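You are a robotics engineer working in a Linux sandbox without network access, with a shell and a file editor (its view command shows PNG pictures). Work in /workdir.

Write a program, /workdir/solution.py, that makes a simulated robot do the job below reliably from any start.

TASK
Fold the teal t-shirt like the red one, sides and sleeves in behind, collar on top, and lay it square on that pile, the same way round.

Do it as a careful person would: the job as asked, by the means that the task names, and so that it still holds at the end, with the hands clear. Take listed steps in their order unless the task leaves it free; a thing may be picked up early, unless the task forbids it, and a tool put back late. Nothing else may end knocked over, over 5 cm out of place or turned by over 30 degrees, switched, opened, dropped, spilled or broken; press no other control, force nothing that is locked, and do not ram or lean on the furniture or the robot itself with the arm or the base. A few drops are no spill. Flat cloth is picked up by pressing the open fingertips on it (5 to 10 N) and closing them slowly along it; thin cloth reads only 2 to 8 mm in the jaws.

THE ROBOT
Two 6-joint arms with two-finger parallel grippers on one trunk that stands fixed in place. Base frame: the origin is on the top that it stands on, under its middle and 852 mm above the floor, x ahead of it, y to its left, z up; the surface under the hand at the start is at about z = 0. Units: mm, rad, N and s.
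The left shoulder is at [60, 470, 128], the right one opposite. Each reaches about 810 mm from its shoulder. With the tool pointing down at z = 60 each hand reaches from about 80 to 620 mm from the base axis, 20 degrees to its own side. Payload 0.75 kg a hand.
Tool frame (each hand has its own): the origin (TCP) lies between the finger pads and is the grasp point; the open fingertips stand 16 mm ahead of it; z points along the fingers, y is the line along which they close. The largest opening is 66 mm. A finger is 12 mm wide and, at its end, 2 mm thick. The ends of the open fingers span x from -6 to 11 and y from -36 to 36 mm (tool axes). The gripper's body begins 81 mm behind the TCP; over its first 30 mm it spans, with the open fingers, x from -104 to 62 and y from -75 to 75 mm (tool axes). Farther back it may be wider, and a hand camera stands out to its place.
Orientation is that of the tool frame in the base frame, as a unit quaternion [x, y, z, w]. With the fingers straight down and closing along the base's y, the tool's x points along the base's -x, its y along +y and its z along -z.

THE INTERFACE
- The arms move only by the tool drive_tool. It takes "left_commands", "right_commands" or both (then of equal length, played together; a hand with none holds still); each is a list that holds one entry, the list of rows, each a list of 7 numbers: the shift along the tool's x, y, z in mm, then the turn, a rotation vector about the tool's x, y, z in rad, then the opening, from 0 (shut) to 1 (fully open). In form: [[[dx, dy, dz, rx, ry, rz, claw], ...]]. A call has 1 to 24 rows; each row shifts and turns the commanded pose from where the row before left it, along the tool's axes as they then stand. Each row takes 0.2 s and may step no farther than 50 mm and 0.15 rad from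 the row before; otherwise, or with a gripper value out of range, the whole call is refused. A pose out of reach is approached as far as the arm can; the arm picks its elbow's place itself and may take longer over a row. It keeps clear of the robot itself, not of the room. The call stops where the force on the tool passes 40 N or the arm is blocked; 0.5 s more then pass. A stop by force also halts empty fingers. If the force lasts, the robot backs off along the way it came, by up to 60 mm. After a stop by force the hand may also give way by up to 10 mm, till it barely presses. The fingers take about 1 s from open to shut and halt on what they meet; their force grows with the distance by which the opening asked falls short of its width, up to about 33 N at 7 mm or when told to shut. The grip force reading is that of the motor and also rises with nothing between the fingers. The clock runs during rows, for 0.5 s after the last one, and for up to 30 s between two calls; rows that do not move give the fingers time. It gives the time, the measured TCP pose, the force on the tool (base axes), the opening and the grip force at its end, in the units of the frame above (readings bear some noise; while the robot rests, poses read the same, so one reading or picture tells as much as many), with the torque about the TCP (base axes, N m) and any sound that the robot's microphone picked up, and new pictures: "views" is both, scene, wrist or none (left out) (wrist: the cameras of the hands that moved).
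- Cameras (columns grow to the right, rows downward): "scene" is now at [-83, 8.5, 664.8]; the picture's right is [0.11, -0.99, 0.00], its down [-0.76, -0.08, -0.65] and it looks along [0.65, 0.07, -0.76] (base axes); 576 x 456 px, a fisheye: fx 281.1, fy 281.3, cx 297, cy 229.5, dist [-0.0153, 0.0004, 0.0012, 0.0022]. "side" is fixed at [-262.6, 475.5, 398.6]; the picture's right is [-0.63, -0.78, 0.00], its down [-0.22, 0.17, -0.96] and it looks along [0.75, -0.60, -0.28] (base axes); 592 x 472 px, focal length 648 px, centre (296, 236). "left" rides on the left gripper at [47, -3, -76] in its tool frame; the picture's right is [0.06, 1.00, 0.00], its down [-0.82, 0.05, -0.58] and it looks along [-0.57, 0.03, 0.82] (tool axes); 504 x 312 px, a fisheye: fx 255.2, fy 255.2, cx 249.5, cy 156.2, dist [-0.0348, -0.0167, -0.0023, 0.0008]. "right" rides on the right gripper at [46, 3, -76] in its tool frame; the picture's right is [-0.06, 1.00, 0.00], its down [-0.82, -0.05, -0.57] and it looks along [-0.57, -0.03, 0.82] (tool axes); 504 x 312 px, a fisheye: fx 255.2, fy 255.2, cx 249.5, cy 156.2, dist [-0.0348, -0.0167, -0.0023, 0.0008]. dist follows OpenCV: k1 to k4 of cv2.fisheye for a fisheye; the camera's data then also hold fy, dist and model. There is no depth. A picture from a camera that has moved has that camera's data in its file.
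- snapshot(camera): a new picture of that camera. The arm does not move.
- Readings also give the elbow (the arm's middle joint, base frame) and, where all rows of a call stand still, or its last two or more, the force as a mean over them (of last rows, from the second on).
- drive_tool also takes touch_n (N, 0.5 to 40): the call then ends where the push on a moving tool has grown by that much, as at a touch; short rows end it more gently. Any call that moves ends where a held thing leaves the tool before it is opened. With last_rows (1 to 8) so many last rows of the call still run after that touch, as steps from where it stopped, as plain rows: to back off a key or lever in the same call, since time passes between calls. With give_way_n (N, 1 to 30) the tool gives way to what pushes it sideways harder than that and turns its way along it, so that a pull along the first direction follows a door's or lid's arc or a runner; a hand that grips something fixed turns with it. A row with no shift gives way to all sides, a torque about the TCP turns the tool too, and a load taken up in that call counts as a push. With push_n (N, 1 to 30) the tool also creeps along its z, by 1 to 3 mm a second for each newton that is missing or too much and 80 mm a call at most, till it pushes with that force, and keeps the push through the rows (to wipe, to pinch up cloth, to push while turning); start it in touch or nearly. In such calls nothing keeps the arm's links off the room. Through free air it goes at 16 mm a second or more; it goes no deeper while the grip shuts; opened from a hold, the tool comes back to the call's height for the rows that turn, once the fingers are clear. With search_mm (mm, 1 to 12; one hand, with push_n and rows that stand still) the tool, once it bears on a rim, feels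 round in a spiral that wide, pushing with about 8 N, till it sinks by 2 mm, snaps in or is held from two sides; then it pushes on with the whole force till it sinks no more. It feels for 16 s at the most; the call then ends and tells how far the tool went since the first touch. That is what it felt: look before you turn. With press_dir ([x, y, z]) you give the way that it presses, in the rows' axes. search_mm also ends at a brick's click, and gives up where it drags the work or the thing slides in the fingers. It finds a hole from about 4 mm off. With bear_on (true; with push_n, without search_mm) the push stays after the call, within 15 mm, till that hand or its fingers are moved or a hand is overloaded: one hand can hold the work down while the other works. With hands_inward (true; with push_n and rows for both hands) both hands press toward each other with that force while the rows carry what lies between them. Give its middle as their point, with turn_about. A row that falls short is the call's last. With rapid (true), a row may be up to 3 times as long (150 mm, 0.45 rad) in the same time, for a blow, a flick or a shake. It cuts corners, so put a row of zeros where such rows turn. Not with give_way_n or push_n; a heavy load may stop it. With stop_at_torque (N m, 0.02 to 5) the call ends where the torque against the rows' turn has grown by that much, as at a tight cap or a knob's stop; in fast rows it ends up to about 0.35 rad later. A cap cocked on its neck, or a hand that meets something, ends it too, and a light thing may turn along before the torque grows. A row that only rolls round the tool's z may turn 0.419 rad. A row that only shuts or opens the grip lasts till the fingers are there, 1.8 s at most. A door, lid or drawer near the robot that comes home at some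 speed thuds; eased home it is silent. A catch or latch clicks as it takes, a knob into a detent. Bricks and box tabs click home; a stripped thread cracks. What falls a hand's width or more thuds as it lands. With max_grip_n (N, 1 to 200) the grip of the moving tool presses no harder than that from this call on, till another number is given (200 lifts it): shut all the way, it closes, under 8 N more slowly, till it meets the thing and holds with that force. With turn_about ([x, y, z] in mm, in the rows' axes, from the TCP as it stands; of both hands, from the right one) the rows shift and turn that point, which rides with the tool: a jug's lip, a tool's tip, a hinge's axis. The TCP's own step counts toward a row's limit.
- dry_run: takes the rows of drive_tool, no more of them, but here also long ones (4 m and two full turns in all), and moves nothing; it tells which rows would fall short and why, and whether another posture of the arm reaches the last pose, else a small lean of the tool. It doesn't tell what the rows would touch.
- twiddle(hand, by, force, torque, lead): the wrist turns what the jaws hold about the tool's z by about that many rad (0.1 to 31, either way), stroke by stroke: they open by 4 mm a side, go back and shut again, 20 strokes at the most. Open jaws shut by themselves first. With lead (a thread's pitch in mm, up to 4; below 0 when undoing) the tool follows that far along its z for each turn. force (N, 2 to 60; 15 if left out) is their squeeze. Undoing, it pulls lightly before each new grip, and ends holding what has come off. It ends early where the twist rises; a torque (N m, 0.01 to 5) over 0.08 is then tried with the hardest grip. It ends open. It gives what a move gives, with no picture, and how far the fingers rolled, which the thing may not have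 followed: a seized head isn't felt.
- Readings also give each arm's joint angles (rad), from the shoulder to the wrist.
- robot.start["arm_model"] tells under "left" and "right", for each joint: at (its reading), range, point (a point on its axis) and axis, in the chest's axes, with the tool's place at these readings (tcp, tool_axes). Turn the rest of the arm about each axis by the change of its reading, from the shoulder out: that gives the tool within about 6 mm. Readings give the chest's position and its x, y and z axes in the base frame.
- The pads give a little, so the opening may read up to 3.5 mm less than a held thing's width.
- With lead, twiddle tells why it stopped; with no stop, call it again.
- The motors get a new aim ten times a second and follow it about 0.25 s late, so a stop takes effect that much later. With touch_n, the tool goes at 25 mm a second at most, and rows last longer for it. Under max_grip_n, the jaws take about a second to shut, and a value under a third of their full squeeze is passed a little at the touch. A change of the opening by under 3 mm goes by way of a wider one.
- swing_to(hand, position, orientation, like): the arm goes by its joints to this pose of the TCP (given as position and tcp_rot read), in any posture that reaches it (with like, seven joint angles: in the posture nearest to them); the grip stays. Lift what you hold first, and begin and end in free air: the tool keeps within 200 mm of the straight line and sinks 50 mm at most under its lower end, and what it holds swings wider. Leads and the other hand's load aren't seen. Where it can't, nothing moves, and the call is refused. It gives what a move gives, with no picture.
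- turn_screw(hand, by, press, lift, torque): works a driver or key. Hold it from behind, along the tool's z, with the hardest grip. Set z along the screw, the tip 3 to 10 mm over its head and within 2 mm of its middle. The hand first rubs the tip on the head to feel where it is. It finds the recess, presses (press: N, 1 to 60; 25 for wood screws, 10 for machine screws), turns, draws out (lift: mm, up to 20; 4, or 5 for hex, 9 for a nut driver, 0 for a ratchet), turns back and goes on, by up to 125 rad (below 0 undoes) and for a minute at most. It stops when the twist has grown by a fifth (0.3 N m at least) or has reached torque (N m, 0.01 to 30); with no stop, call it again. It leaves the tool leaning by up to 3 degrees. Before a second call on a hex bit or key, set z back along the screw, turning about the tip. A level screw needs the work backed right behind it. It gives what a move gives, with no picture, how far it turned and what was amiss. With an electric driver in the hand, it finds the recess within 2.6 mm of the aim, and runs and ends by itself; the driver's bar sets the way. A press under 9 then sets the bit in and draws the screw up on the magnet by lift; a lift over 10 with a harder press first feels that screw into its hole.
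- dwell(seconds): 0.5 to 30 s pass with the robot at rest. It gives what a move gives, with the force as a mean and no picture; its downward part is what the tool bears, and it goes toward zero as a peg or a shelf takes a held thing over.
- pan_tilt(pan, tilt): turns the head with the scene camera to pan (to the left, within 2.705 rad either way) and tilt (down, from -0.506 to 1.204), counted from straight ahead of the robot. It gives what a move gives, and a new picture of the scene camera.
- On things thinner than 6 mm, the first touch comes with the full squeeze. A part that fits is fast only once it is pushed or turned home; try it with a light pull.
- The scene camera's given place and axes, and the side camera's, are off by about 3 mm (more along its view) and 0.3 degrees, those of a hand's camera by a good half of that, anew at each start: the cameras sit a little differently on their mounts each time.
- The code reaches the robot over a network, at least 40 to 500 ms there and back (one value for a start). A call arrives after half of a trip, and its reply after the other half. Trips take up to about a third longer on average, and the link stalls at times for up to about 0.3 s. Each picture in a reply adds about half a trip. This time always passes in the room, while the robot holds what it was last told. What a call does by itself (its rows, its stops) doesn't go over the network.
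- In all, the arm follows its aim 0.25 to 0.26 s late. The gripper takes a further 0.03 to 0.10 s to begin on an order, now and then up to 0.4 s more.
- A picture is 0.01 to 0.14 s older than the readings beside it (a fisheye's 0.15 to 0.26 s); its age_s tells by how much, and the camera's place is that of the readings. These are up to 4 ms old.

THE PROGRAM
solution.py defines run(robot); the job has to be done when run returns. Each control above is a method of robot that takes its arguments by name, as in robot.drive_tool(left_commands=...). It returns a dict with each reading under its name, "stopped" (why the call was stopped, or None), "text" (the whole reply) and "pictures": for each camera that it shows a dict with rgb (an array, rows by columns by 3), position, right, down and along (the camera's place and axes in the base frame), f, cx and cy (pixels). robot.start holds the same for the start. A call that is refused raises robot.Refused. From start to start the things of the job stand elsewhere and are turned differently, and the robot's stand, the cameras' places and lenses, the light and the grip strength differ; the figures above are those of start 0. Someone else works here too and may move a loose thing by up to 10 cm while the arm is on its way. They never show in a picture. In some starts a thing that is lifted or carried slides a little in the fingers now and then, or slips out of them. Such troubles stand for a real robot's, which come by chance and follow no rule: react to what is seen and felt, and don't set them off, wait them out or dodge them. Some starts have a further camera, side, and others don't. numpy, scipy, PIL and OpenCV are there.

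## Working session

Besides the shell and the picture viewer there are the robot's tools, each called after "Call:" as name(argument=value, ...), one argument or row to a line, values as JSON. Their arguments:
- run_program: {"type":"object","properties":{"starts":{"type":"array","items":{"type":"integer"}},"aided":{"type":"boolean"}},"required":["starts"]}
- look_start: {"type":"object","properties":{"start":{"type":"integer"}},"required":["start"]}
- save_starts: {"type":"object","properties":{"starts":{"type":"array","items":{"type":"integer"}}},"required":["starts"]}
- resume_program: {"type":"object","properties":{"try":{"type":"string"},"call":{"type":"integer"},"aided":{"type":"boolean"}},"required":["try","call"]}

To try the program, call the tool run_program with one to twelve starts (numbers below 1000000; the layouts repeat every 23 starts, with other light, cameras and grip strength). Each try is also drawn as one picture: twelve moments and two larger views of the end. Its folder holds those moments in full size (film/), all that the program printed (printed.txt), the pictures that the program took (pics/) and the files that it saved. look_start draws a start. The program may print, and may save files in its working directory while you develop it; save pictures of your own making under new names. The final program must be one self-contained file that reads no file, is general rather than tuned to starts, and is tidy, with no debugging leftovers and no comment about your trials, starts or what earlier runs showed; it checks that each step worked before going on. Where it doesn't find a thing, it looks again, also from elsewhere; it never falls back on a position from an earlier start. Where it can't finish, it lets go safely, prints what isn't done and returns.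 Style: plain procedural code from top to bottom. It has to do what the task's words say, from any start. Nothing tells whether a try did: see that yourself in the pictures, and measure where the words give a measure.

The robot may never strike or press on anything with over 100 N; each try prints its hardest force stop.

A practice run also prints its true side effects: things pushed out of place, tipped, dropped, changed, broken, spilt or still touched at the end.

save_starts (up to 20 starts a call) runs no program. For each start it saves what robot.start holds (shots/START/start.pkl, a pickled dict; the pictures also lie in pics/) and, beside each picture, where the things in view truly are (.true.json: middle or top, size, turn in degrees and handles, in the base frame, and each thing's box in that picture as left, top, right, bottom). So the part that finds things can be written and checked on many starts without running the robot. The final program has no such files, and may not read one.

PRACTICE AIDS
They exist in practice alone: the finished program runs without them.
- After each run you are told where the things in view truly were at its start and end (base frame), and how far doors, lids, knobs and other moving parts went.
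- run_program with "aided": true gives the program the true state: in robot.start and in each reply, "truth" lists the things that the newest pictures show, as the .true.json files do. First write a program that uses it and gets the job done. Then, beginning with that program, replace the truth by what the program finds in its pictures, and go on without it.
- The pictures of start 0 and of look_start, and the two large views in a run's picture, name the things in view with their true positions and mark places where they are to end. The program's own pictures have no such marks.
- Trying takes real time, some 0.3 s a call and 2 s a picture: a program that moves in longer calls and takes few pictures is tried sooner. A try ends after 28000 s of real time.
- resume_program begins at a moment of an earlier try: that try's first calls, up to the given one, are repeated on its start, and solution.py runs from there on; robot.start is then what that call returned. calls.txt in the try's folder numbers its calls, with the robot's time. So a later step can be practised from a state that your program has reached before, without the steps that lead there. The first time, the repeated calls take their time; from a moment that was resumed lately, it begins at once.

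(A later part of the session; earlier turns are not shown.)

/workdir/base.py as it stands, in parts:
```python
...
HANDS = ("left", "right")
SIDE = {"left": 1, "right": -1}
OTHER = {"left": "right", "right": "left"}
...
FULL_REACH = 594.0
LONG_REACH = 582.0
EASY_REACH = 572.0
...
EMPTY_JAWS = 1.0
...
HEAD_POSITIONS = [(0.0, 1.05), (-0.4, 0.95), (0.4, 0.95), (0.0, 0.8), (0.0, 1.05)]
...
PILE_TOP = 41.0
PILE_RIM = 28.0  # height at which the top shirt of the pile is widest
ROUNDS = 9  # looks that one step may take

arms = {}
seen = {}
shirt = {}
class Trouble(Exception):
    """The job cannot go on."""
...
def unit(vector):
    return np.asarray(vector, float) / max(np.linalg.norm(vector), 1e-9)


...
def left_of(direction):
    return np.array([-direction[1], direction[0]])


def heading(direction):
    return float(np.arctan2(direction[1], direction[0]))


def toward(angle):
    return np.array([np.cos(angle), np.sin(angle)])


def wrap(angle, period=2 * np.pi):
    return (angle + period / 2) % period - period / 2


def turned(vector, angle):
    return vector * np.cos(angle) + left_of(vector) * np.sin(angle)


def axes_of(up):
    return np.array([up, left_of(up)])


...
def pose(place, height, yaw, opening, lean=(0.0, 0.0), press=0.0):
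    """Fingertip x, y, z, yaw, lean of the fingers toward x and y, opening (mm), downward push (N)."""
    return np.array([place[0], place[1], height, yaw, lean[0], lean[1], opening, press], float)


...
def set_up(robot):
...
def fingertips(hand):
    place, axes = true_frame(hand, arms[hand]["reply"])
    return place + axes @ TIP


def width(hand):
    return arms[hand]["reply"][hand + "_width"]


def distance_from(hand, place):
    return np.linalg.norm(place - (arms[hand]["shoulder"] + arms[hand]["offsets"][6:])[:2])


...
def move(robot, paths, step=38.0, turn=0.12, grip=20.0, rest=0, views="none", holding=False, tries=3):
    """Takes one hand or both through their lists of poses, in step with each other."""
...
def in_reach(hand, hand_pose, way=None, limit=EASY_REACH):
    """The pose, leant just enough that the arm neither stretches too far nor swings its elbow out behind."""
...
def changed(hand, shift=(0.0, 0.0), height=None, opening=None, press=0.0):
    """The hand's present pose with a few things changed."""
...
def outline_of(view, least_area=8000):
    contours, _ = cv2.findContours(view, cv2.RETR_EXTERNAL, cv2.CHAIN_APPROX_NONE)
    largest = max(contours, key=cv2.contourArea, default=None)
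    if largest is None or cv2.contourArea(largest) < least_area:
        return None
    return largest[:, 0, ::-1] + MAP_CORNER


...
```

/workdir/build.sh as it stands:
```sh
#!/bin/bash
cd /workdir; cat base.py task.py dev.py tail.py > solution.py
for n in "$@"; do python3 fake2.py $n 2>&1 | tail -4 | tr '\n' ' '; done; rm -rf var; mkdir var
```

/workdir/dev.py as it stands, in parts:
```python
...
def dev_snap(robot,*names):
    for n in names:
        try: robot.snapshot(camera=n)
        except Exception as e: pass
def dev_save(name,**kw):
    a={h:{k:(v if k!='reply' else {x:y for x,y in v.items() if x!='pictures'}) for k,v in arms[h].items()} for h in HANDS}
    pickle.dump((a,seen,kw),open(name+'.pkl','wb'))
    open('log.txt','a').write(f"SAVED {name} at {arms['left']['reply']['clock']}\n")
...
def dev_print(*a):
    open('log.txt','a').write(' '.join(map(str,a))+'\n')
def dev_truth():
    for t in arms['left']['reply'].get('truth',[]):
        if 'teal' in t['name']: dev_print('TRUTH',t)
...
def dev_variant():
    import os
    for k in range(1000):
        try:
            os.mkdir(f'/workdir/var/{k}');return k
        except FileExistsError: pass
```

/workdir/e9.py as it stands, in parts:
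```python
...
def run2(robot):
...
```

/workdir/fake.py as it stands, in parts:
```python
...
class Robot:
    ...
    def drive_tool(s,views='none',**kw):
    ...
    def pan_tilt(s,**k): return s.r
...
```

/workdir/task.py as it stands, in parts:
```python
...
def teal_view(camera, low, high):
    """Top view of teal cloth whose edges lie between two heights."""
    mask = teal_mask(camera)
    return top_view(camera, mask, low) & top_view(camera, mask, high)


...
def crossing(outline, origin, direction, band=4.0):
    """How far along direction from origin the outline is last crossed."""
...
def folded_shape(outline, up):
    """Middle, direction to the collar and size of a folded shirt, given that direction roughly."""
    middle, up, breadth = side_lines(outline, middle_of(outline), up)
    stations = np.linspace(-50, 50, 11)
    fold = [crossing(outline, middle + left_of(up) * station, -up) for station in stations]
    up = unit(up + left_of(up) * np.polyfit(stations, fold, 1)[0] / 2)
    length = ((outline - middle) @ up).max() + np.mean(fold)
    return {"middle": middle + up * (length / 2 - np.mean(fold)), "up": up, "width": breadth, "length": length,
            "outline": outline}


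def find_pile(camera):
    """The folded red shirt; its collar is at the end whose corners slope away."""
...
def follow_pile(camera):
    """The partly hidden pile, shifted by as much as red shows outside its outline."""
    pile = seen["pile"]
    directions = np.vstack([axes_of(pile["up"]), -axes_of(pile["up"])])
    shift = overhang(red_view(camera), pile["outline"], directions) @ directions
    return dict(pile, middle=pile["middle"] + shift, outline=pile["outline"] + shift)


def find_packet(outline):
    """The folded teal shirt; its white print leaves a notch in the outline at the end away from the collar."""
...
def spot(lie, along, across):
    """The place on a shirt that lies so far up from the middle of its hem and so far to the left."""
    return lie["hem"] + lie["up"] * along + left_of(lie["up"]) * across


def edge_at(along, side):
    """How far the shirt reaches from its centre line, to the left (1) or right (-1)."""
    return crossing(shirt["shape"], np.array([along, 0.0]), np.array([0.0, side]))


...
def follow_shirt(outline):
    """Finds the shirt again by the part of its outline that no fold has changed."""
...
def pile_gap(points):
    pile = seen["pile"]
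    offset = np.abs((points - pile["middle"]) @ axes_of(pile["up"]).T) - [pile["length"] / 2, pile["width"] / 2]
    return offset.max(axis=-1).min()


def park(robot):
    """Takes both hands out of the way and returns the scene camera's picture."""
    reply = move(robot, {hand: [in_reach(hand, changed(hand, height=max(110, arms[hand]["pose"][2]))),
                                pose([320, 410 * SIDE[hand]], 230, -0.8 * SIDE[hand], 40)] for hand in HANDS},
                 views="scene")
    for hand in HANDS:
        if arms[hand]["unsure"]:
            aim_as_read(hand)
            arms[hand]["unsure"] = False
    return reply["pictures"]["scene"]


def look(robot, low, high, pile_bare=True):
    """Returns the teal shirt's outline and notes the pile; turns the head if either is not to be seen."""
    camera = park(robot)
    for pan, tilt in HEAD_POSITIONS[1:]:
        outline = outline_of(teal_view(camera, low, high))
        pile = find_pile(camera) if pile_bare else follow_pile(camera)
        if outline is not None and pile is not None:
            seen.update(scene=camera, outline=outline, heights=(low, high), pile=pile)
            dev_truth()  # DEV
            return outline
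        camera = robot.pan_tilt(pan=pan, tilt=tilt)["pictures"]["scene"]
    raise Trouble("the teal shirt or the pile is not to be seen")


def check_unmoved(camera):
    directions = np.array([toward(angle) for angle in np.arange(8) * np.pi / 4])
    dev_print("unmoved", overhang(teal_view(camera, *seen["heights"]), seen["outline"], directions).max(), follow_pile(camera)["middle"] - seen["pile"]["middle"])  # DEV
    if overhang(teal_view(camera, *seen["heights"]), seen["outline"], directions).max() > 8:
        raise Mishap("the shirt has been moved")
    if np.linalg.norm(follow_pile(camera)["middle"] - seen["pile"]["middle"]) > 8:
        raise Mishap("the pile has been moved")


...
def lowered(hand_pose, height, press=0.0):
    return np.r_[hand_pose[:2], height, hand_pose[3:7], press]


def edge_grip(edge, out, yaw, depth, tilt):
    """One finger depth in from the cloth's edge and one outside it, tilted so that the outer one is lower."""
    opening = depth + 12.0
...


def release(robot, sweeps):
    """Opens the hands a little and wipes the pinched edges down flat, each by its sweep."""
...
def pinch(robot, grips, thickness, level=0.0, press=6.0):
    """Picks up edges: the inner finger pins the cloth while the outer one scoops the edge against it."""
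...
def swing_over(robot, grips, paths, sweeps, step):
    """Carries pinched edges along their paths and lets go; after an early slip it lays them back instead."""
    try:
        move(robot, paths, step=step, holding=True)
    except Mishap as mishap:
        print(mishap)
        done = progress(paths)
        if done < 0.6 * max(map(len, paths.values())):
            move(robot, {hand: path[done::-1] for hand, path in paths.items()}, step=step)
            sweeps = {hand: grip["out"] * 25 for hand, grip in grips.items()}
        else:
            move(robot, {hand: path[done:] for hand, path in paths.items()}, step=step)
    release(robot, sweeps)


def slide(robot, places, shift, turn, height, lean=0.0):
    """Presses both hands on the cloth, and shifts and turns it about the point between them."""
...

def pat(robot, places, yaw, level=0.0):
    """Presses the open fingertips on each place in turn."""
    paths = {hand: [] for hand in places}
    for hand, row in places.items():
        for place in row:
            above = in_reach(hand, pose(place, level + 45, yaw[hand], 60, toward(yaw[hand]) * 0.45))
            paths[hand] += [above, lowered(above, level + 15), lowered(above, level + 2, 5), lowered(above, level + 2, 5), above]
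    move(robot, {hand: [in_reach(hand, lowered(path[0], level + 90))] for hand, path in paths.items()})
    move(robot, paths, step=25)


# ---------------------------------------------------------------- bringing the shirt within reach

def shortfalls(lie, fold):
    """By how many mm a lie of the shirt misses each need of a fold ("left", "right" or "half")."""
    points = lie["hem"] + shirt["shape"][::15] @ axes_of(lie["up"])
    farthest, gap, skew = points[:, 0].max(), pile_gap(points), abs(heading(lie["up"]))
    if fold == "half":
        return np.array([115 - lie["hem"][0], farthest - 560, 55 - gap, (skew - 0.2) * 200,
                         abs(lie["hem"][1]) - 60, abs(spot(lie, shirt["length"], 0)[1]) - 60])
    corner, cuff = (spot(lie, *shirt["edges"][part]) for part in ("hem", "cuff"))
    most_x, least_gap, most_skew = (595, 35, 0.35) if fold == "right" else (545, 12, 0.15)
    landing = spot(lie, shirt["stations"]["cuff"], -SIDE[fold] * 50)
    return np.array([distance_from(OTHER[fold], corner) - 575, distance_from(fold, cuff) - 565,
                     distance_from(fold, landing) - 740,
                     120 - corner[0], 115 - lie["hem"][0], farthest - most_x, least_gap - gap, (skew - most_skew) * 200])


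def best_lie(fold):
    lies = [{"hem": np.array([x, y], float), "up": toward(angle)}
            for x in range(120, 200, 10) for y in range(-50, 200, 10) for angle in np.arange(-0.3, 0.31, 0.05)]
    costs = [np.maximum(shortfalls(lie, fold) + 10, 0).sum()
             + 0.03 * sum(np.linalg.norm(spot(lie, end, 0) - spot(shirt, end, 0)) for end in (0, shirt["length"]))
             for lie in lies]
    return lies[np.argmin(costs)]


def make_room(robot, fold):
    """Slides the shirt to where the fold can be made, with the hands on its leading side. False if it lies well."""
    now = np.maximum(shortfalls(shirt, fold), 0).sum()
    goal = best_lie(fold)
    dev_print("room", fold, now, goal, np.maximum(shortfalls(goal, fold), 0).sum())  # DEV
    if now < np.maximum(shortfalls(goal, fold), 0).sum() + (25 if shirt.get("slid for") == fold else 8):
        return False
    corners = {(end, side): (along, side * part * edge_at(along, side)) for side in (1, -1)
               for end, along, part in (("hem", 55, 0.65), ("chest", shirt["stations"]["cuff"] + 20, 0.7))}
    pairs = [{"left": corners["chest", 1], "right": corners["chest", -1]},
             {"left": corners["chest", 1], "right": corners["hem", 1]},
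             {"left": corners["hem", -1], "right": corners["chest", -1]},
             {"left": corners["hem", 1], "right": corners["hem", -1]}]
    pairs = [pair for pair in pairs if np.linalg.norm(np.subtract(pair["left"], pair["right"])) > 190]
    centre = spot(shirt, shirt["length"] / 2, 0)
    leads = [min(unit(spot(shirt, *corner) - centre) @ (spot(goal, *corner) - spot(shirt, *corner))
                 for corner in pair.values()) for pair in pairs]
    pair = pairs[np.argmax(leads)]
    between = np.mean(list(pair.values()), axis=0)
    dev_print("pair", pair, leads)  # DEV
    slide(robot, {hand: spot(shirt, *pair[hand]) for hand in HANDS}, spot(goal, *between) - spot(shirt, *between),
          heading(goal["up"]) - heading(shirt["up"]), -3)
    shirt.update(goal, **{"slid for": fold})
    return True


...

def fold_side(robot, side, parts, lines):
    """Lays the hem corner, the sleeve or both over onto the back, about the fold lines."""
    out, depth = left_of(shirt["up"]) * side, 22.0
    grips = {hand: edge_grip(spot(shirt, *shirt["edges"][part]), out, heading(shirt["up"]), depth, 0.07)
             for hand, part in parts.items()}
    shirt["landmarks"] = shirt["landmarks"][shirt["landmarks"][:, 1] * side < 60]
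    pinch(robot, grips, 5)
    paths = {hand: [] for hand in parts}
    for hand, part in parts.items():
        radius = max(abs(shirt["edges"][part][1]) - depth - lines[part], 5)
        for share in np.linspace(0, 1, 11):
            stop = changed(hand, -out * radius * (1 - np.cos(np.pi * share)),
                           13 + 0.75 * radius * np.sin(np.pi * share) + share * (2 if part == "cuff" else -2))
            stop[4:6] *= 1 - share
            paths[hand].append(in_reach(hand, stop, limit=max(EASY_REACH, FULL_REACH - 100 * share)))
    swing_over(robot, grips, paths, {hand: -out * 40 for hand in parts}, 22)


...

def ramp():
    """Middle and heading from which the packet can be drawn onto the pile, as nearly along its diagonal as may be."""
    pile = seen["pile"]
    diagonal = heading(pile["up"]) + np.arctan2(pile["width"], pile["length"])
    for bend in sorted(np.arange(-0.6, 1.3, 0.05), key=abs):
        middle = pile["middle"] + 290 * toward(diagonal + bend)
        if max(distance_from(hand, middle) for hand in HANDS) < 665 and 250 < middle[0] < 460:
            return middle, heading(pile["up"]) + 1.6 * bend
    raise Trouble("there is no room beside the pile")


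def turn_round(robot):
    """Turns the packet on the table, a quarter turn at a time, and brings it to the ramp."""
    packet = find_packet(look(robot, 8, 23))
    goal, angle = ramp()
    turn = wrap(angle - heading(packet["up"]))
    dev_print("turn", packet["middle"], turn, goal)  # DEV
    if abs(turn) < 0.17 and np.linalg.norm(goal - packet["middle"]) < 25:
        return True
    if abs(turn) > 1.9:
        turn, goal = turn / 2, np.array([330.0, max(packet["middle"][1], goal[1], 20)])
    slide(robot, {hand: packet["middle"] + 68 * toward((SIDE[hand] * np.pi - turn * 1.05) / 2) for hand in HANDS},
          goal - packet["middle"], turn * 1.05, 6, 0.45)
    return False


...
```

```bash
cd /workdir && cp task.py task_013.py && python3 - <<'E'
import re
s=open('task.py').read()
def cut(a,b,new):
    global s
    i=s.index(a); j=s.index(b,i) if b else len(s)
    s=s[:i]+new+s[j:]
cut('def pat(','# ---------------------------------------------------------------- bringing','')
cut('def look(','def check_unmoved','''def look(robot, low, high):
    """Returns the teal shirt's outline and notes the pile; turns the head if either is not to be seen."""
    camera = park(robot)
    for pan, tilt in HEAD_POSITIONS[1:]:
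        outline = outline_of(teal_view(camera, low, high))
        covered = outline is not None and "pile" in seen and pile_gap(outline) < 0
        pile = follow_pile(camera) if covered else find_pile(camera)
        if outline is not None and pile is not None:
            seen.update(outline=outline, heights=(low, high), pile=pile)
            seen["scene"] = camera; dev_truth()  # DEV
            return outline
        camera = robot.pan_tilt(pan=pan, tilt=tilt)["pictures"]["scene"]
    raise Trouble("the teal shirt or the pile is not to be seen")


''')
cut('def fold_side(','def ramp','''def fold_side(robot, side, parts):
    """Lays the hem corner, the sleeve or both over onto the back, about lines as far apart as the pile is wide."""
    out, depth = left_of(shirt["up"]) * side, 22.0
    grips = {hand: edge_grip(spot(shirt, *shirt["edges"][part]), out, heading(shirt["up"]), depth, 0.07)
             for hand, part in parts.items()}
    shirt["landmarks"] = shirt["landmarks"][shirt["landmarks"][:, 1] * side < 60]
    pinch(robot, grips, 5)
    paths = {hand: [] for hand in parts}
    for hand, part in parts.items():
        radius = max(abs(shirt["edges"][part][1]) - depth - seen["pile"]["width"] / 2 - V[part], 5)
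        for share in np.linspace(0, 1, 11):
            stop = changed(hand, -out * radius * (1 - np.cos(np.pi * share)),
                           13 + 0.75 * radius * np.sin(np.pi * share) + share * (2 if part == "cuff" else -2))
            stop[4:6] *= 1 - share
            paths[hand].append(in_reach(hand, stop, limit=max(EASY_REACH, FULL_REACH - 100 * share)))
    dev_slip("side", paths)  # DEV
    swing_over(robot, grips, paths, {hand: -out * 40 for hand in parts}, 22)


def fold_in_half(robot):
    """Takes the shoulders by their outer edges and lays them on the hem, rolling the hands to turn the collar over."""
    dev_save("s1")  # DEV
    up, neck = shirt["up"], crossing(seen["outline"], shirt["hem"], shirt["up"], 10)
    along, depth = neck - V["cs"], V["cd"]
    dev_print("strip", neck, [(round(edge_at(s, 1)), round(edge_at(s, -1))) for s in (20, 100, 190, 280, 345)])  # DEV
    apart = edge_at(along - 8, 1) + edge_at(along - 8, -1) - 2 * depth
    tilt = max(0.25, (175 - apart) / 210)  # keeps the grippers' bodies clear of each other
    grips = {}
    for hand, side in SIDE.items():
        grips[hand] = edge_grip(spot(shirt, along, side * edge_at(along - 8, side)), left_of(up) * side, heading(up),
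                                depth, tilt)
        grips[hand]["pose"] = in_reach(hand, grips[hand]["pose"], up, LONG_REACH)
    pinch(robot, grips, 12)
    pull, radius = max(0, 150 - shirt["hem"][0]), along - neck / 2 - V["cf"]
    paths = {hand: [] for hand in HANDS}
    for hand, side in SIDE.items():
        out, first_lean = left_of(up) * side, up * (arms[hand]["pose"][4:6] @ up)
        for share in np.linspace(0, 1, 17):
            shift = up * (pull - radius * (1 - np.cos(np.pi * share))) + out * V["co"] * min(1, 4 * share)
            height = 14 + V["ch"] * radius * np.sin(np.pi * share) + 11 * share
            inward = np.interp(share, [0, 0.25, 0.6, 0.9], [tilt, 0.65, 0.65, max(tilt, 0.4)])
            stop = pose(fingertips(hand)[:2] + shift, height, heading(up) - side * 3.05 * min(1, share / 0.85), 0,
                        first_lean * max(0, 1 - 3 * share) - out * inward)
            paths[hand].append(in_reach(hand, stop))
    dev_slip("half", paths)  # DEV
    swing_over(robot, grips, paths, {hand: grip["out"] * (depth + 8) for hand, grip in grips.items()}, 28)


def fold(robot):
    """Makes the next fold that is still wanting: right side, left side, collar onto hem."""
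    outline = look(robot, 4, 8)
    if np.ptp(outline @ shirt["up"]) < 0.7 * shirt["length"]:
        packet = find_packet(outline)
        dev_save("s2", pk=packet); dev_snap(robot, "side")  # DEV
        if size_miss(packet) > 60:
            raise Trouble("the folded shirt is far from the size of the pile")
        return True
    follow_shirt(outline)
    for hand in ("right", "left"):
        side = SIDE[hand]
        shirt["edges"] = {part: (along, side * edge_at(along, side)) for part, along in shirt["stations"].items()}
        outside = [part for part in ("cuff", "hem") if side * shirt["edges"][part][1] > seen["pile"]["width"] / 2 + 25]
        if outside:
            if not make_room(robot, hand):
                fold_side(robot, side, dict(zip((hand, OTHER[hand]), outside)))
            return False
    if not make_room(robot, "half"):
        fold_in_half(robot)
    return False


''')
cut('def turn_round',None,'''def turn_round(robot, packet):
    """Turns the packet on the table by up to a quarter turn and slides it toward the ramp. False if it lies there."""
    goal, angle = ramp()
    turn = wrap(angle - heading(packet["up"]))
    dev_print("turn", packet["middle"], turn, goal)  # DEV
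    if abs(turn) < 0.17 and np.linalg.norm(goal - packet["middle"]) < 25:
        return False
    if abs(turn) > 1.9:
        turn, goal = turn / 2, np.array([330.0, max(packet["middle"][1], goal[1], 20)])
    slide(robot, {hand: packet["middle"] + 68 * toward((SIDE[hand] * np.pi - turn * 1.05) / 2) for hand in HANDS},
          goal - packet["middle"], turn * 1.05, 6, 0.45)
    return True


def draw_onto_pile(robot, packet, level):
    """Lifts the leading corner and tows the packet, which follows like a trailer with its axle behind the middle."""
    hand, pile, depth, axle = "right", seen["pile"], V["gd"], 40.0
    diagonals = np.array([unit(np.array([along * pile["length"], across * pile["width"]]) @ axes_of(packet["up"]))
                          for along in (1, -1) for across in (1, -1)])
    shift = pile["middle"] - packet["middle"]
    shift = shift + dev_offset()  # DEV
    out = diagonals[np.argmax(diagonals @ shift)]
    last_out = turned(out, heading(pile["up"]) - heading(packet["up"]))
    corner = crossing(packet["outline"], packet["middle"], out, 5)
    travel = shift + out * axle - last_out * (axle - V["ov"])
    if level:
        travel = unit(out + last_out) * (travel @ unit(out + last_out))
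    from_shoulder = pile["middle"] + last_out * corner - arms[hand]["shoulder"][:2]
    yaw = 1 + wrap(heading(out) + np.copysign(np.pi / 2, from_shoulder @ left_of(last_out)) - 1)
    pinch(robot, {hand: edge_grip(packet["middle"] + out * corner, out, yaw, depth, V["pt"] if level else 0.2)}, 25, level, V["pp"] if level else 6)
    distance, rear = np.linalg.norm(travel), packet["middle"] - out * axle
    track = CubicHermiteSpline([0, 1], [rear, rear + travel], [out * distance * 0.8, last_out * distance * 1.2])
    path = [changed(hand, height=level + 30)]
    for share in np.linspace(0, 1, 4 + int(distance / 18))[1:]:
        way = unit(track(share, 1))
        height = min(70 + level + 1.5 * share * distance, V["H"], 70 + 1.5 * (1 - share) * distance)
        place = track(share) + way * (axle + corner - depth - 0.25 * (height - 62))
        path.append(in_reach(hand, pose(place, height, yaw + wrap(heading(way) - heading(out)), 0)))
    path.append(lowered(path[-1], PILE_TOP + 13))
    dev_slip("draw", {hand: path})  # DEV
    move(robot, {hand: path}, step=22, holding=True, rest=1)
    release(robot, {hand: last_out * 10})


def stack(robot):
    """Makes the next move that brings the packet square onto the pile."""
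    outline = look(robot, 8, 23)
    if pile_gap(outline) > -25:
        packet = find_packet(outline)
        if not turn_round(robot, packet):
            dev_save("s3", pk=packet)  # DEV
            draw_onto_pile(robot, packet, 0.0)
        return False
    packet = find_packet(look(robot, PILE_TOP + 8, PILE_TOP + 25))
    pile = seen["pile"]
    dev_save("s4" if "s4" not in V else "s5", pk=packet, pile=pile); V["s4"] = 1; dev_snap(robot, "side", "right")  # DEV
    dev_print("misses", edge_misses(packet), packet["middle"] - pile["middle"], wrap(heading(packet["up"]) - heading(pile["up"])), packet["width"], packet["length"])  # DEV
    if np.abs(edge_misses(packet)).max() > 20 and np.linalg.norm(packet["middle"] - pile["middle"]) > 14:
        draw_onto_pile(robot, packet, PILE_TOP)
        return False
    if max(np.abs(edge_misses(packet)).max(), size_miss(packet)) > TOLERANCE or packet["up"] @ pile["up"] < 0.96:
        raise Trouble("it lies on the pile, but does not match its edges")
    return True


def let_go(robot):
    """Lays down whatever the hands hold and opens them."""
    holders = [hand for hand in HANDS if arms[hand]["pose"][6] < 10 and width(hand) > EMPTY_JAWS]
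    if holders:
        move(robot, {hand: [changed(hand, height=25 + PILE_TOP * (pile_gap(fingertips(hand)[:2]) < 30))]
                     for hand in holders}, step=20)
        release(robot, {hand: np.zeros(2) for hand in holders})


def carry_out(robot, step):
    """Repeats a step till it finds nothing left to do."""
    for _ in range(ROUNDS):
        try:
            if step(robot):
                return
        except Mishap as mishap:
            print(f"Looking again: {mishap}.")
            dev_print("Trouble", mishap)  # DEV
            let_go(robot)
    raise Trouble("it has not come right after several goes")


def give_up(robot):
    try:
        let_go(robot)
        park(robot)
    except (Trouble, robot.Refused) as trouble:
        print(f"The hands are opened where they stand: {trouble}.")
        robot.drive_tool(**{hand + "_commands": [[[0, 0, 0, 0, 0, 0, 1]]] for hand in HANDS})


def run(robot):
    set_up(robot)
    wanting = "the teal shirt is neither folded nor on the pile"
    try:
        robot.pan_tilt(pan=HEAD_POSITIONS[0][0], tilt=HEAD_POSITIONS[0][1])
        carry_out(robot, calibrate)
        carry_out(robot, fold)
        wanting = "the teal shirt does not lie neatly on the pile"
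        carry_out(robot, stack)
        print("Done: the teal shirt lies folded on the pile.")
    except (Trouble, robot.Refused) as trouble:
        print(f"Not done: {wanting} ({trouble}).")
        dev_print("Trouble", trouble)  # DEV
        give_up(robot)
''')
s=s.replace('''def park(robot):''','''def size_miss(packet):
    return max(abs(packet[measure] - seen["pile"][measure]) for measure in ("width", "length"))


def edge_misses(packet):
    """How far the packet's far, left, near and right edges lie outside those of the pile."""
    pile = seen["pile"]
    directions = np.vstack([axes_of(pile["up"]), -axes_of(pile["up"])])
    return (packet["outline"] @ directions.T).max(axis=0) - (pile["outline"] @ directions.T).max(axis=0)


def park(robot):''')
s=s.replace('''        print(mishap)
        done''','''        print(f"Looking again: {mishap}.")
        done''')
s=s.replace('def shortfalls(lie, fold)','def shortfalls(lie, which)').replace('if fold ==','if which ==').replace('SIDE[fold]','SIDE[which]').replace('OTHER[fold]','OTHER[which]').replace('distance_from(fold,','distance_from(which,').replace('best_lie(fold)','best_lie(which)').replace(', fold)',', which)').replace('carry_out(robot, which)','carry_out(robot, fold)').replace('== fold else','== which else').replace('"slid for": fold','"slid for": which')
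open('task.py','w').write(s)
b=open('base.py').read()
b=b.replace('ROUNDS = 9  # looks that one step may take','TOLERANCE = 25.0\nROUNDS = 16  # looks that one step may take')
open('base.py','w').write(b)
E
cat >> dev.py <<'E'
def dev_offset():
    o=V.pop('off',None)
    return np.zeros(2) if o is None else np.array(o)@axes_of(seen['pile']['up'])
def dev_slip(name,paths):
    if V.get('slip',[None])[0]!=name: return
    _,h,at=V.pop('slip')
    p=paths[h];i=int(at*len(p))
    p[i][6]=p[i+1][6]=20
E
cat > tail.py <<'E'

V={};run2=run
def run(robot):
    k=dev_variant()%12
    V.update(hem=2,cuff=[3,-1][k//6],cs=28,cd=[24,31][k%2],co=3,cf=-1,ch=[.33,.45,.57][k//2%3],gd=32,H=150,ov=12,pt=.1,pp=4)
    dev_print('VAR',k,V);print(k)
    try: run2(robot)
    except Exception as e:
        import traceback;dev_print(traceback.format_exc());print(repr(e)[:80])
E
cat fake2.py; ./build.sh 4 0
```

```text
"""Offline run with ideal outlines instead of pictures."""
import sys,os,numpy as np,cv2,json
from fake import Robot
os.makedirs('/tmp/f',exist_ok=True);os.chdir('/tmp/f');open('log.txt','w')
G={};exec(compile(open('/workdir/solution.py').read(),'/workdir/solution.py','exec'),G)
rf=G['rows_for'];G['_last']={}
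def rows_for(h,p):
    o=rf(h,p);G['_last'][h]=o[1]['angles'];return o
G['rows_for']=rows_for;G['fit_offsets']=lambda *a:(np.zeros(9),0.2)
n=int(sys.argv[1]);T=json.load(open(f'/workdir/shots/{n}/pics/000_scene.true.json'));T=T if isinstance(T,list) else T['things']
t=[x for x in T if 'teal' in x['name']][0];hem=np.array(t['own_corners'])[:2,:2].mean(0);up=G['unit'](np.array(t['neck'][:2])-hem)
L=[(0,150),(232,151),(220,190),(301,238),(360,127),(395,50),(378,0)];S=[(0,87),(375,82),(395,50),(378,0)];m=lambda p:[(a,-b) for a,b in p[::-1]]
PK=[(150,0),(190,55),(190,90),(15,90),(0,50),(12,0)]
st={'o':hem,'u':up,'p':L+m(L)}
G['teal_view']=lambda *a:G['filled'](st['o']+np.array(st['p'],float)@G['axes_of'](st['u']))
def after(name,f):
    g=G[name]
    def w(*a,**k):
        r=g(*a,**k);f(*a);return r
    G[name]=w
def slid(r,pl,shift,turn,*a):
    c=(pl['left']+pl['right'])/2;turn/=1.04;st.update(o=c+shift+G['turned'](st['o']-c,turn),u=G['turned'](st['u'],turn))
after('slide',slid)
after('fold_side',lambda r,side,*a:st.update(p=(L if side<0 else S)+m(S)))
after('swing_over',lambda r,g,p,s,step:step==28 and st.update(p=PK+m(PK)))
after('draw_onto_pile',lambda r,pk,pile,*a:st.update(o=pile['middle']+95*pile['up'],u=-pile['up']))
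rb=Robot(n);rb.arms=G['arms'];rb.G=G;G['run'](rb);print('time',round(rb.t))
0 TypeError("'float' object is not subscriptable") time 177 1 TypeError("'float' object is not subscriptable") time 182 
```

```bash
cd /workdir && tail -12 /tmp/f/log.txt | cut -c1-200; sed -i "s/after('draw_onto_pile'.*/after('draw_onto_pile',lambda *a:st.update(o=G['seen']['pile']['middle']+95*G['seen']['pile']['up'],u=-G['seen']['pile']['up']))/" fake2.py; sed -i 's/    fold = \[crossing(outline, middle + left_of/    end = [crossing(outline, middle + left_of/; s/np.polyfit(stations, fold, 1)/np.polyfit(stations, end, 1)/; s/np.mean(fold)/np.mean(end)/' task.py; grep -n "fold\b" task.py; ./build.sh 4 0
```

```text
       ~~~~^^^^^^^
  File "/workdir/solution.py", line 844, in stack
    draw_onto_pile(robot, packet, 0.0)
    ~~~~~~~~~~~~~~^^^^^^^^^^^^^^^^^^^^
  File "/workdir/fake2.py", line 19, in w
    r=g(*a,**k);f(*a);return r
                ~^^^^
  File "/workdir/fake2.py", line 26, in <lambda>
    after('draw_onto_pile',lambda r,pk,pile,*a:st.update(o=pile['middle']+95*pile['up'],u=-pile['up']))
                                                           ~~~~^^^^^^^^^^
TypeError: 'float' object is not subscriptable

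136:    """Finds the shirt again by the part of its outline that no fold has changed."""
278:    """By how many mm a lie of the shirt misses each need of a fold ("left", "right" or "half")."""
302:    """Slides the shirt to where the fold can be made, with the hands on its leading side. False if it lies well."""
305:    dev_print("room", fold, now, goal, np.maximum(shortfalls(goal, which), 0).sum())  # DEV
398:def fold(robot):
399:    """Makes the next fold that is still wanting: right side, left side, collar onto hem."""
534:        carry_out(robot, fold)
0 Done: the teal shirt lies folded on the pile. time 180 1 Done: the teal shirt lies folded on the pile. time 187 
```

```bash
cd /workdir && sed -i 's/dev_print("room", fold/dev_print("room", which/' task.py && python3 - <<'E'
s=open('tail.py').read()
s=s.replace("    dev_print('VAR'","    if k%3: V['off']=list(28*toward((k-k//3-1)*np.pi/4))\n    dev_print('VAR'")
open('tail.py','w').write(s)
E
./build.sh 5
```

```text
0 Done: the teal shirt lies folded on the pile. time 180 
```

Call:
run_program(
  starts=[8,10,11,12,13,14,16,17,18,20,21,3],
  aided=true,
)

```text
start 8: the program ran to its end; ended at 208 s after 70 calls; force stops 0; side effects: none; picture: runs/014_start8/film.png
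truly, at the start (base frame, mm): teal t-shirt middle [398.0, 98.0, 2.0], its own corners (two of the hem, then the upper outer ends) [[197.0, -58.0, 2.0], [189.0, 243.0, 3.0], [493.0, 331.0, 3.0], [505.0, -129.0, 3.0]], the middle of its top edge [578.0, 103.0, 2.0], 100% lying open; folded red t-shirt middle [158.0, -220.0, 30.0], turned -83.0 degrees; folded blue t-shirt middle [165.0, -222.0, 10.0], turned -85.0 degrees
truly, at the end (base frame, mm): teal t-shirt middle [155.0, -225.0, 53.0], its own corners (two of the hem, then the upper outer ends) [[249.0, -181.0, 51.0], [257.0, -243.0, 52.0], [128.0, -217.0, 46.0], [174.0, -266.0, 57.0]], the middle of its top edge [245.0, -212.0, 47.0], 27% lying open; folded red t-shirt middle [158.0, -220.0, 30.0], turned -83.0 degrees; folded blue t-shirt middle [165.0, -222.0, 10.0], turned -85.0 degrees
0
Done: the teal shirt lies folded on the pile.

start 10: the program ran to its end; ended at 269 s after 87 calls; force stops 1, the hardest at 40 N; side effects: none; picture: runs/014_start10/film.png
truly, at the start (base frame, mm): teal t-shirt middle [316.0, 115.0, 2.0], its own corners (two of the hem, then the upper outer ends) [[75.0, 36.0, 2.0], [169.0, 322.0, 3.0], [485.0, 301.0, 3.0], [340.0, -136.0, 3.0]], the middle of its top edge [487.0, 58.0, 2.0], 100% lying open; folded red t-shirt middle [151.0, -238.0, 30.0], turned -111.0 degrees; folded blue t-shirt middle [150.0, -247.0, 10.0], turned -114.0 degrees
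truly, at the end (base frame, mm): teal t-shirt middle [124.0, -250.0, 52.0], its own corners (two of the hem, then the upper outer ends) [[226.0, -242.0, 51.0], [204.0, -309.0, 50.0], [132.0, -207.0, 49.0], [115.0, -311.0, 53.0]], the middle of its top edge [220.0, -271.0, 48.0], 27% lying open; folded red t-shirt middle [151.0, -238.0, 30.0], turned -111.0 degrees; folded blue t-shirt middle [150.0, -247.0, 10.0], turned -114.0 degrees
7
Done: the teal shirt lies folded on the pile.

start 11: the program ran to its end; ended at 256 s after 81 calls; force stops 0; side effects: none; picture: runs/014_start11/film.png
truly, at the start (base frame, mm): teal t-shirt middle [347.0, 91.0, 2.0], its own corners (two of the hem, then the upper outer ends) [[180.0, -101.0, 2.0], [114.0, 193.0, 3.0], [395.0, 338.0, 3.0], [496.0, -111.0, 3.0]], the middle of its top edge [522.0, 131.0, 2.0], 100% lying open; folded red t-shirt middle [186.0, -215.0, 30.0], turned -91.0 degrees; folded blue t-shirt middle [192.0, -222.0, 10.0], turned -93.0 degrees
truly, at the end (base frame, mm): teal t-shirt middle [175.0, -224.0, 53.0], its own corners (two of the hem, then the upper outer ends) [[276.0, -199.0, 54.0], [272.0, -256.0, 51.0], [142.0, -208.0, 47.0], [196.0, -285.0, 60.0]], the middle of its top edge [268.0, -216.0, 50.0], 26% lying open; folded red t-shirt middle [186.0, -215.0, 30.0], turned -91.0 degrees; folded blue t-shirt middle [192.0, -222.0, 10.0], turned -93.0 degrees
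11
Done: the teal shirt lies folded on the pile.

start 12: the program ran to its end; ended at 283 s after 90 calls; force stops 0; side effects: none; picture: runs/014_start12/film.png
truly, at the start (base frame, mm): teal t-shirt middle [260.0, 110.0, 2.0], its own corners (two of the hem, then the upper outer ends) [[76.0, -67.0, 2.0], [37.0, 232.0, 3.0], [330.0, 351.0, 3.0], [390.0, -105.0, 3.0]], the middle of its top edge [438.0, 133.0, 2.0], 100% lying open; folded red t-shirt middle [159.0, -245.0, 30.0], turned -100.0 degrees; folded blue t-shirt middle [162.0, -253.0, 10.0], turned -102.0 degrees
truly, at the end (base frame, mm): teal t-shirt middle [162.0, -244.0, 53.0], its own corners (two of the hem, then the upper outer ends) [[253.0, -225.0, 54.0], [238.0, -287.0, 52.0], [178.0, -236.0, 46.0], [176.0, -294.0, 61.0]], the middle of its top edge [259.0, -244.0, 51.0], 29% lying open; folded red t-shirt middle [159.0, -245.0, 30.0], turned -100.0 degrees; folded blue t-shirt middle [162.0, -253.0, 10.0], turned -102.0 degrees
9
Looking again: the fingers have missed the cloth.
Looking again: the fingers have missed the cloth.
Looking again: the cloth has slipped out of the fingers.
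Done: the teal shirt lies folded on the pile.

start 13: the program ran to its end; ended at 51 s after 13 calls; force stops 3, the hardest at 48 N; side effects: none; picture: runs/014_start13/film.png
truly, at the start (base frame, mm): teal t-shirt middle [414.0, 93.0, 2.0], its own corners (two of the hem, then the upper outer ends) [[195.0, -37.0, 2.0], [225.0, 263.0, 3.0], [537.0, 312.0, 3.0], [492.0, -147.0, 3.0]], the middle of its top edge [593.0, 75.0, 2.0], 100% lying open; folded red t-shirt middle [169.0, -253.0, 30.0], turned -86.0 degrees; folded blue t-shirt middle [176.0, -259.0, 10.0], turned -89.0 degrees
truly, at the end (base frame, mm): teal t-shirt middle [414.0, 93.0, 2.0], its own corners (two of the hem, then the upper outer ends) [[195.0, -37.0, 2.0], [225.0, 263.0, 3.0], [537.0, 312.0, 3.0], [492.0, -147.0, 3.0]], the middle of its top edge [593.0, 75.0, 2.0], 100% lying open; folded red t-shirt middle [169.0, -253.0, 30.0], turned -86.0 degrees; folded blue t-shirt middle [176.0, -259.0, 10.0], turned -89.0 degrees
8
Not done: the teal shirt is neither folded nor on the pile (an arm is held up (stopped in row 3 (right hand): the force on the tool passed its limit at 48 N (the readings are from after the stop) (hand on the other arm); the commanded pose is now the measured one)).

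start 14: the program ran to its end; ended at 236 s after 85 calls; force stops 0; side effects: none; picture: runs/014_start14/film.png
truly, at the start (base frame, mm): teal t-shirt middle [309.0, 66.0, 2.0], its own corners (two of the hem, then the upper outer ends) [[118.0, -102.0, 2.0], [91.0, 198.0, 3.0], [389.0, 305.0, 3.0], [430.0, -154.0, 3.0]], the middle of its top edge [488.0, 82.0, 2.0], 100% lying open; folded red t-shirt middle [135.0, -236.0, 30.0], turned -93.0 degrees; folded blue t-shirt middle [140.0, -243.0, 10.0], turned -96.0 degrees
truly, at the end (base frame, mm): teal t-shirt middle [118.0, -258.0, 53.0], its own corners (two of the hem, then the upper outer ends) [[214.0, -241.0, 50.0], [211.0, -293.0, 51.0], [103.0, -235.0, 49.0], [142.0, -316.0, 58.0]], the middle of its top edge [212.0, -259.0, 48.0], 27% lying open; folded red t-shirt middle [135.0, -236.0, 30.0], turned -93.0 degrees; folded blue t-shirt middle [140.0, -243.0, 10.0], turned -96.0 degrees
10
Done: the teal shirt lies folded on the pile.

start 16: the program ran to its end; ended at 217 s after 81 calls; force stops 0; side effects: none; picture: runs/014_start16/film.png
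truly, at the start (base frame, mm): teal t-shirt middle [405.0, -3.0, 2.0], its own corners (two of the hem, then the upper outer ends) [[199.0, -152.0, 2.0], [201.0, 149.0, 3.0], [508.0, 227.0, 3.0], [504.0, -234.0, 3.0]], the middle of its top edge [585.0, -4.0, 2.0], 100% lying open; folded red t-shirt middle [372.0, -355.0, 30.0], turned -54.0 degrees; folded blue t-shirt middle [378.0, -361.0, 10.0], turned -57.0 degrees
truly, at the end (base frame, mm): teal t-shirt middle [376.0, -367.0, 53.0], its own corners (two of the hem, then the upper outer ends) [[432.0, -282.0, 53.0], [474.0, -348.0, 51.0], [355.0, -363.0, 45.0], [401.0, -377.0, 49.0]], the middle of its top edge [452.0, -318.0, 48.0], 28% lying open; folded red t-shirt middle [372.0, -355.0, 30.0], turned -54.0 degrees; folded blue t-shirt middle [378.0, -361.0, 10.0], turned -57.0 degrees
2
Done: the teal shirt lies folded on the pile.

start 17: the program ran to its end; ended at 263 s after 98 calls; force stops 0; side effects: none; picture: runs/014_start17/film.png
truly, at the start (base frame, mm): teal t-shirt middle [321.0, 111.0, 2.0], its own corners (two of the hem, then the upper outer ends) [[91.0, 2.0, 2.0], [148.0, 298.0, 3.0], [464.0, 318.0, 3.0], [376.0, -134.0, 3.0]], the middle of its top edge [498.0, 77.0, 2.0], 100% lying open; folded red t-shirt middle [359.0, -322.0, 30.0], turned -71.0 degrees; folded blue t-shirt middle [367.0, -322.0, 10.0], turned -73.0 degrees
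truly, at the end (base frame, mm): teal t-shirt middle [353.0, -325.0, 55.0], its own corners (two of the hem, then the upper outer ends) [[411.0, -253.0, 50.0], [438.0, -314.0, 51.0], [330.0, -341.0, 46.0], [341.0, -325.0, 51.0]], the middle of its top edge [453.0, -300.0, 42.0], 28% lying open; folded red t-shirt middle [359.0, -322.0, 30.0], turned -71.0 degrees; folded blue t-shirt middle [367.0, -322.0, 10.0], turned -73.0 degrees
4
Done: the teal shirt lies folded on the pile.

start 18: the program ran to its end; ended at 186 s after 65 calls; force stops 0; side effects: none; picture: runs/014_start18/film.png
truly, at the start (base frame, mm): teal t-shirt middle [341.0, 74.0, 2.0], its own corners (two of the hem, then the upper outer ends) [[124.0, -60.0, 2.0], [149.0, 240.0, 3.0], [460.0, 295.0, 3.0], [423.0, -164.0, 3.0]], the middle of its top edge [520.0, 59.0, 2.0], 100% lying open; folded red t-shirt middle [256.0, -281.0, 30.0], turned -80.0 degrees; folded blue t-shirt middle [264.0, -283.0, 10.0], turned -83.0 degrees
truly, at the end (base frame, mm): teal t-shirt middle [248.0, -289.0, 53.0], its own corners (two of the hem, then the upper outer ends) [[332.0, -229.0, 51.0], [345.0, -296.0, 51.0], [217.0, -272.0, 50.0], [273.0, -348.0, 55.0]], the middle of its top edge [338.0, -257.0, 48.0], 26% lying open; folded red t-shirt middle [256.0, -281.0, 30.0], turned -80.0 degrees; folded blue t-shirt middle [264.0, -283.0, 10.0], turned -83.0 degrees
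6
Done: the teal shirt lies folded on the pile.

start 20: the program ran to its end; ended at 219 s after 70 calls; force stops 1, the hardest at 40 N; side effects: child tee is still touched; picture: runs/014_start20/film.png
truly, at the start (base frame, mm): teal t-shirt middle [282.0, 57.0, 2.0], its own corners (two of the hem, then the upper outer ends) [[95.0, -117.0, 2.0], [61.0, 183.0, 3.0], [356.0, 297.0, 3.0], [409.0, -161.0, 3.0]], the middle of its top edge [461.0, 77.0, 2.0], 100% lying open; folded red t-shirt middle [272.0, -400.0, 30.0], turned -101.0 degrees; folded blue t-shirt middle [275.0, -408.0, 10.0], turned -103.0 degrees
truly, at the end (base frame, mm): teal t-shirt middle [252.0, -380.0, 52.0], its own corners (two of the hem, then the upper outer ends) [[357.0, -359.0, 51.0], [338.0, -437.0, 50.0], [222.0, -386.0, 45.0], [278.0, -394.0, 50.0]], the middle of its top edge [340.0, -395.0, 47.0], 29% lying open; folded red t-shirt middle [272.0, -400.0, 30.0], turned -101.0 degrees; folded blue t-shirt middle [275.0, -408.0, 10.0], turned -103.0 degrees
5
Not done: the teal shirt does not lie neatly on the pile (an arm is held up (None)).

start 21: the program ran to its end; ended at 320 s after 119 calls; force stops 0; side effects: none; picture: runs/014_start21/film.png
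truly, at the start (base frame, mm): teal t-shirt middle [281.0, 56.0, 2.0], its own corners (two of the hem, then the upper outer ends) [[76.0, -94.0, 2.0], [76.0, 207.0, 3.0], [382.0, 286.0, 3.0], [382.0, -174.0, 3.0]], the middle of its top edge [461.0, 56.0, 2.0], 100% lying open; folded red t-shirt middle [118.0, -238.0, 30.0], turned -99.0 degrees; folded blue t-shirt middle [122.0, -245.0, 10.0], turned -102.0 degrees
truly, at the end (base frame, mm): teal t-shirt middle [137.0, -203.0, 53.0], its own corners (two of the hem, then the upper outer ends) [[248.0, -195.0, 52.0], [225.0, -265.0, 51.0], [140.0, -161.0, 49.0], [150.0, -256.0, 58.0]], the middle of its top edge [223.0, -210.0, 46.0], 28% lying open; folded red t-shirt middle [155.0, -205.0, 30.0], turned -108.0 degrees; folded blue t-shirt middle [151.0, -217.0, 10.0], turned -109.0 degrees
1
Done: the teal shirt lies folded on the pile.

start 3: the program ran to its end; ended at 180 s after 65 calls; force stops 0; side effects: none; picture: runs/014_start3/film.png
truly, at the start (base frame, mm): teal t-shirt middle [319.0, 105.0, 2.0], its own corners (two of the hem, then the upper outer ends) [[100.0, -25.0, 2.0], [130.0, 275.0, 3.0], [442.0, 324.0, 3.0], [397.0, -135.0, 3.0]], the middle of its top edge [498.0, 87.0, 2.0], 100% lying open; folded red t-shirt middle [286.0, -288.0, 30.0], turned -113.0 degrees; folded blue t-shirt middle [285.0, -297.0, 10.0], turned -116.0 degrees
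truly, at the end (base frame, mm): teal t-shirt middle [283.0, -304.0, 53.0], its own corners (two of the hem, then the upper outer ends) [[382.0, -319.0, 50.0], [352.0, -376.0, 50.0], [257.0, -293.0, 53.0], [272.0, -352.0, 55.0]], the middle of its top edge [367.0, -344.0, 48.0], 27% lying open; folded red t-shirt middle [286.0, -288.0, 30.0], turned -113.0 degrees; folded blue t-shirt middle [285.0, -297.0, 10.0], turned -116.0 degrees
3
Done: the teal shirt lies folded on the pile.
```

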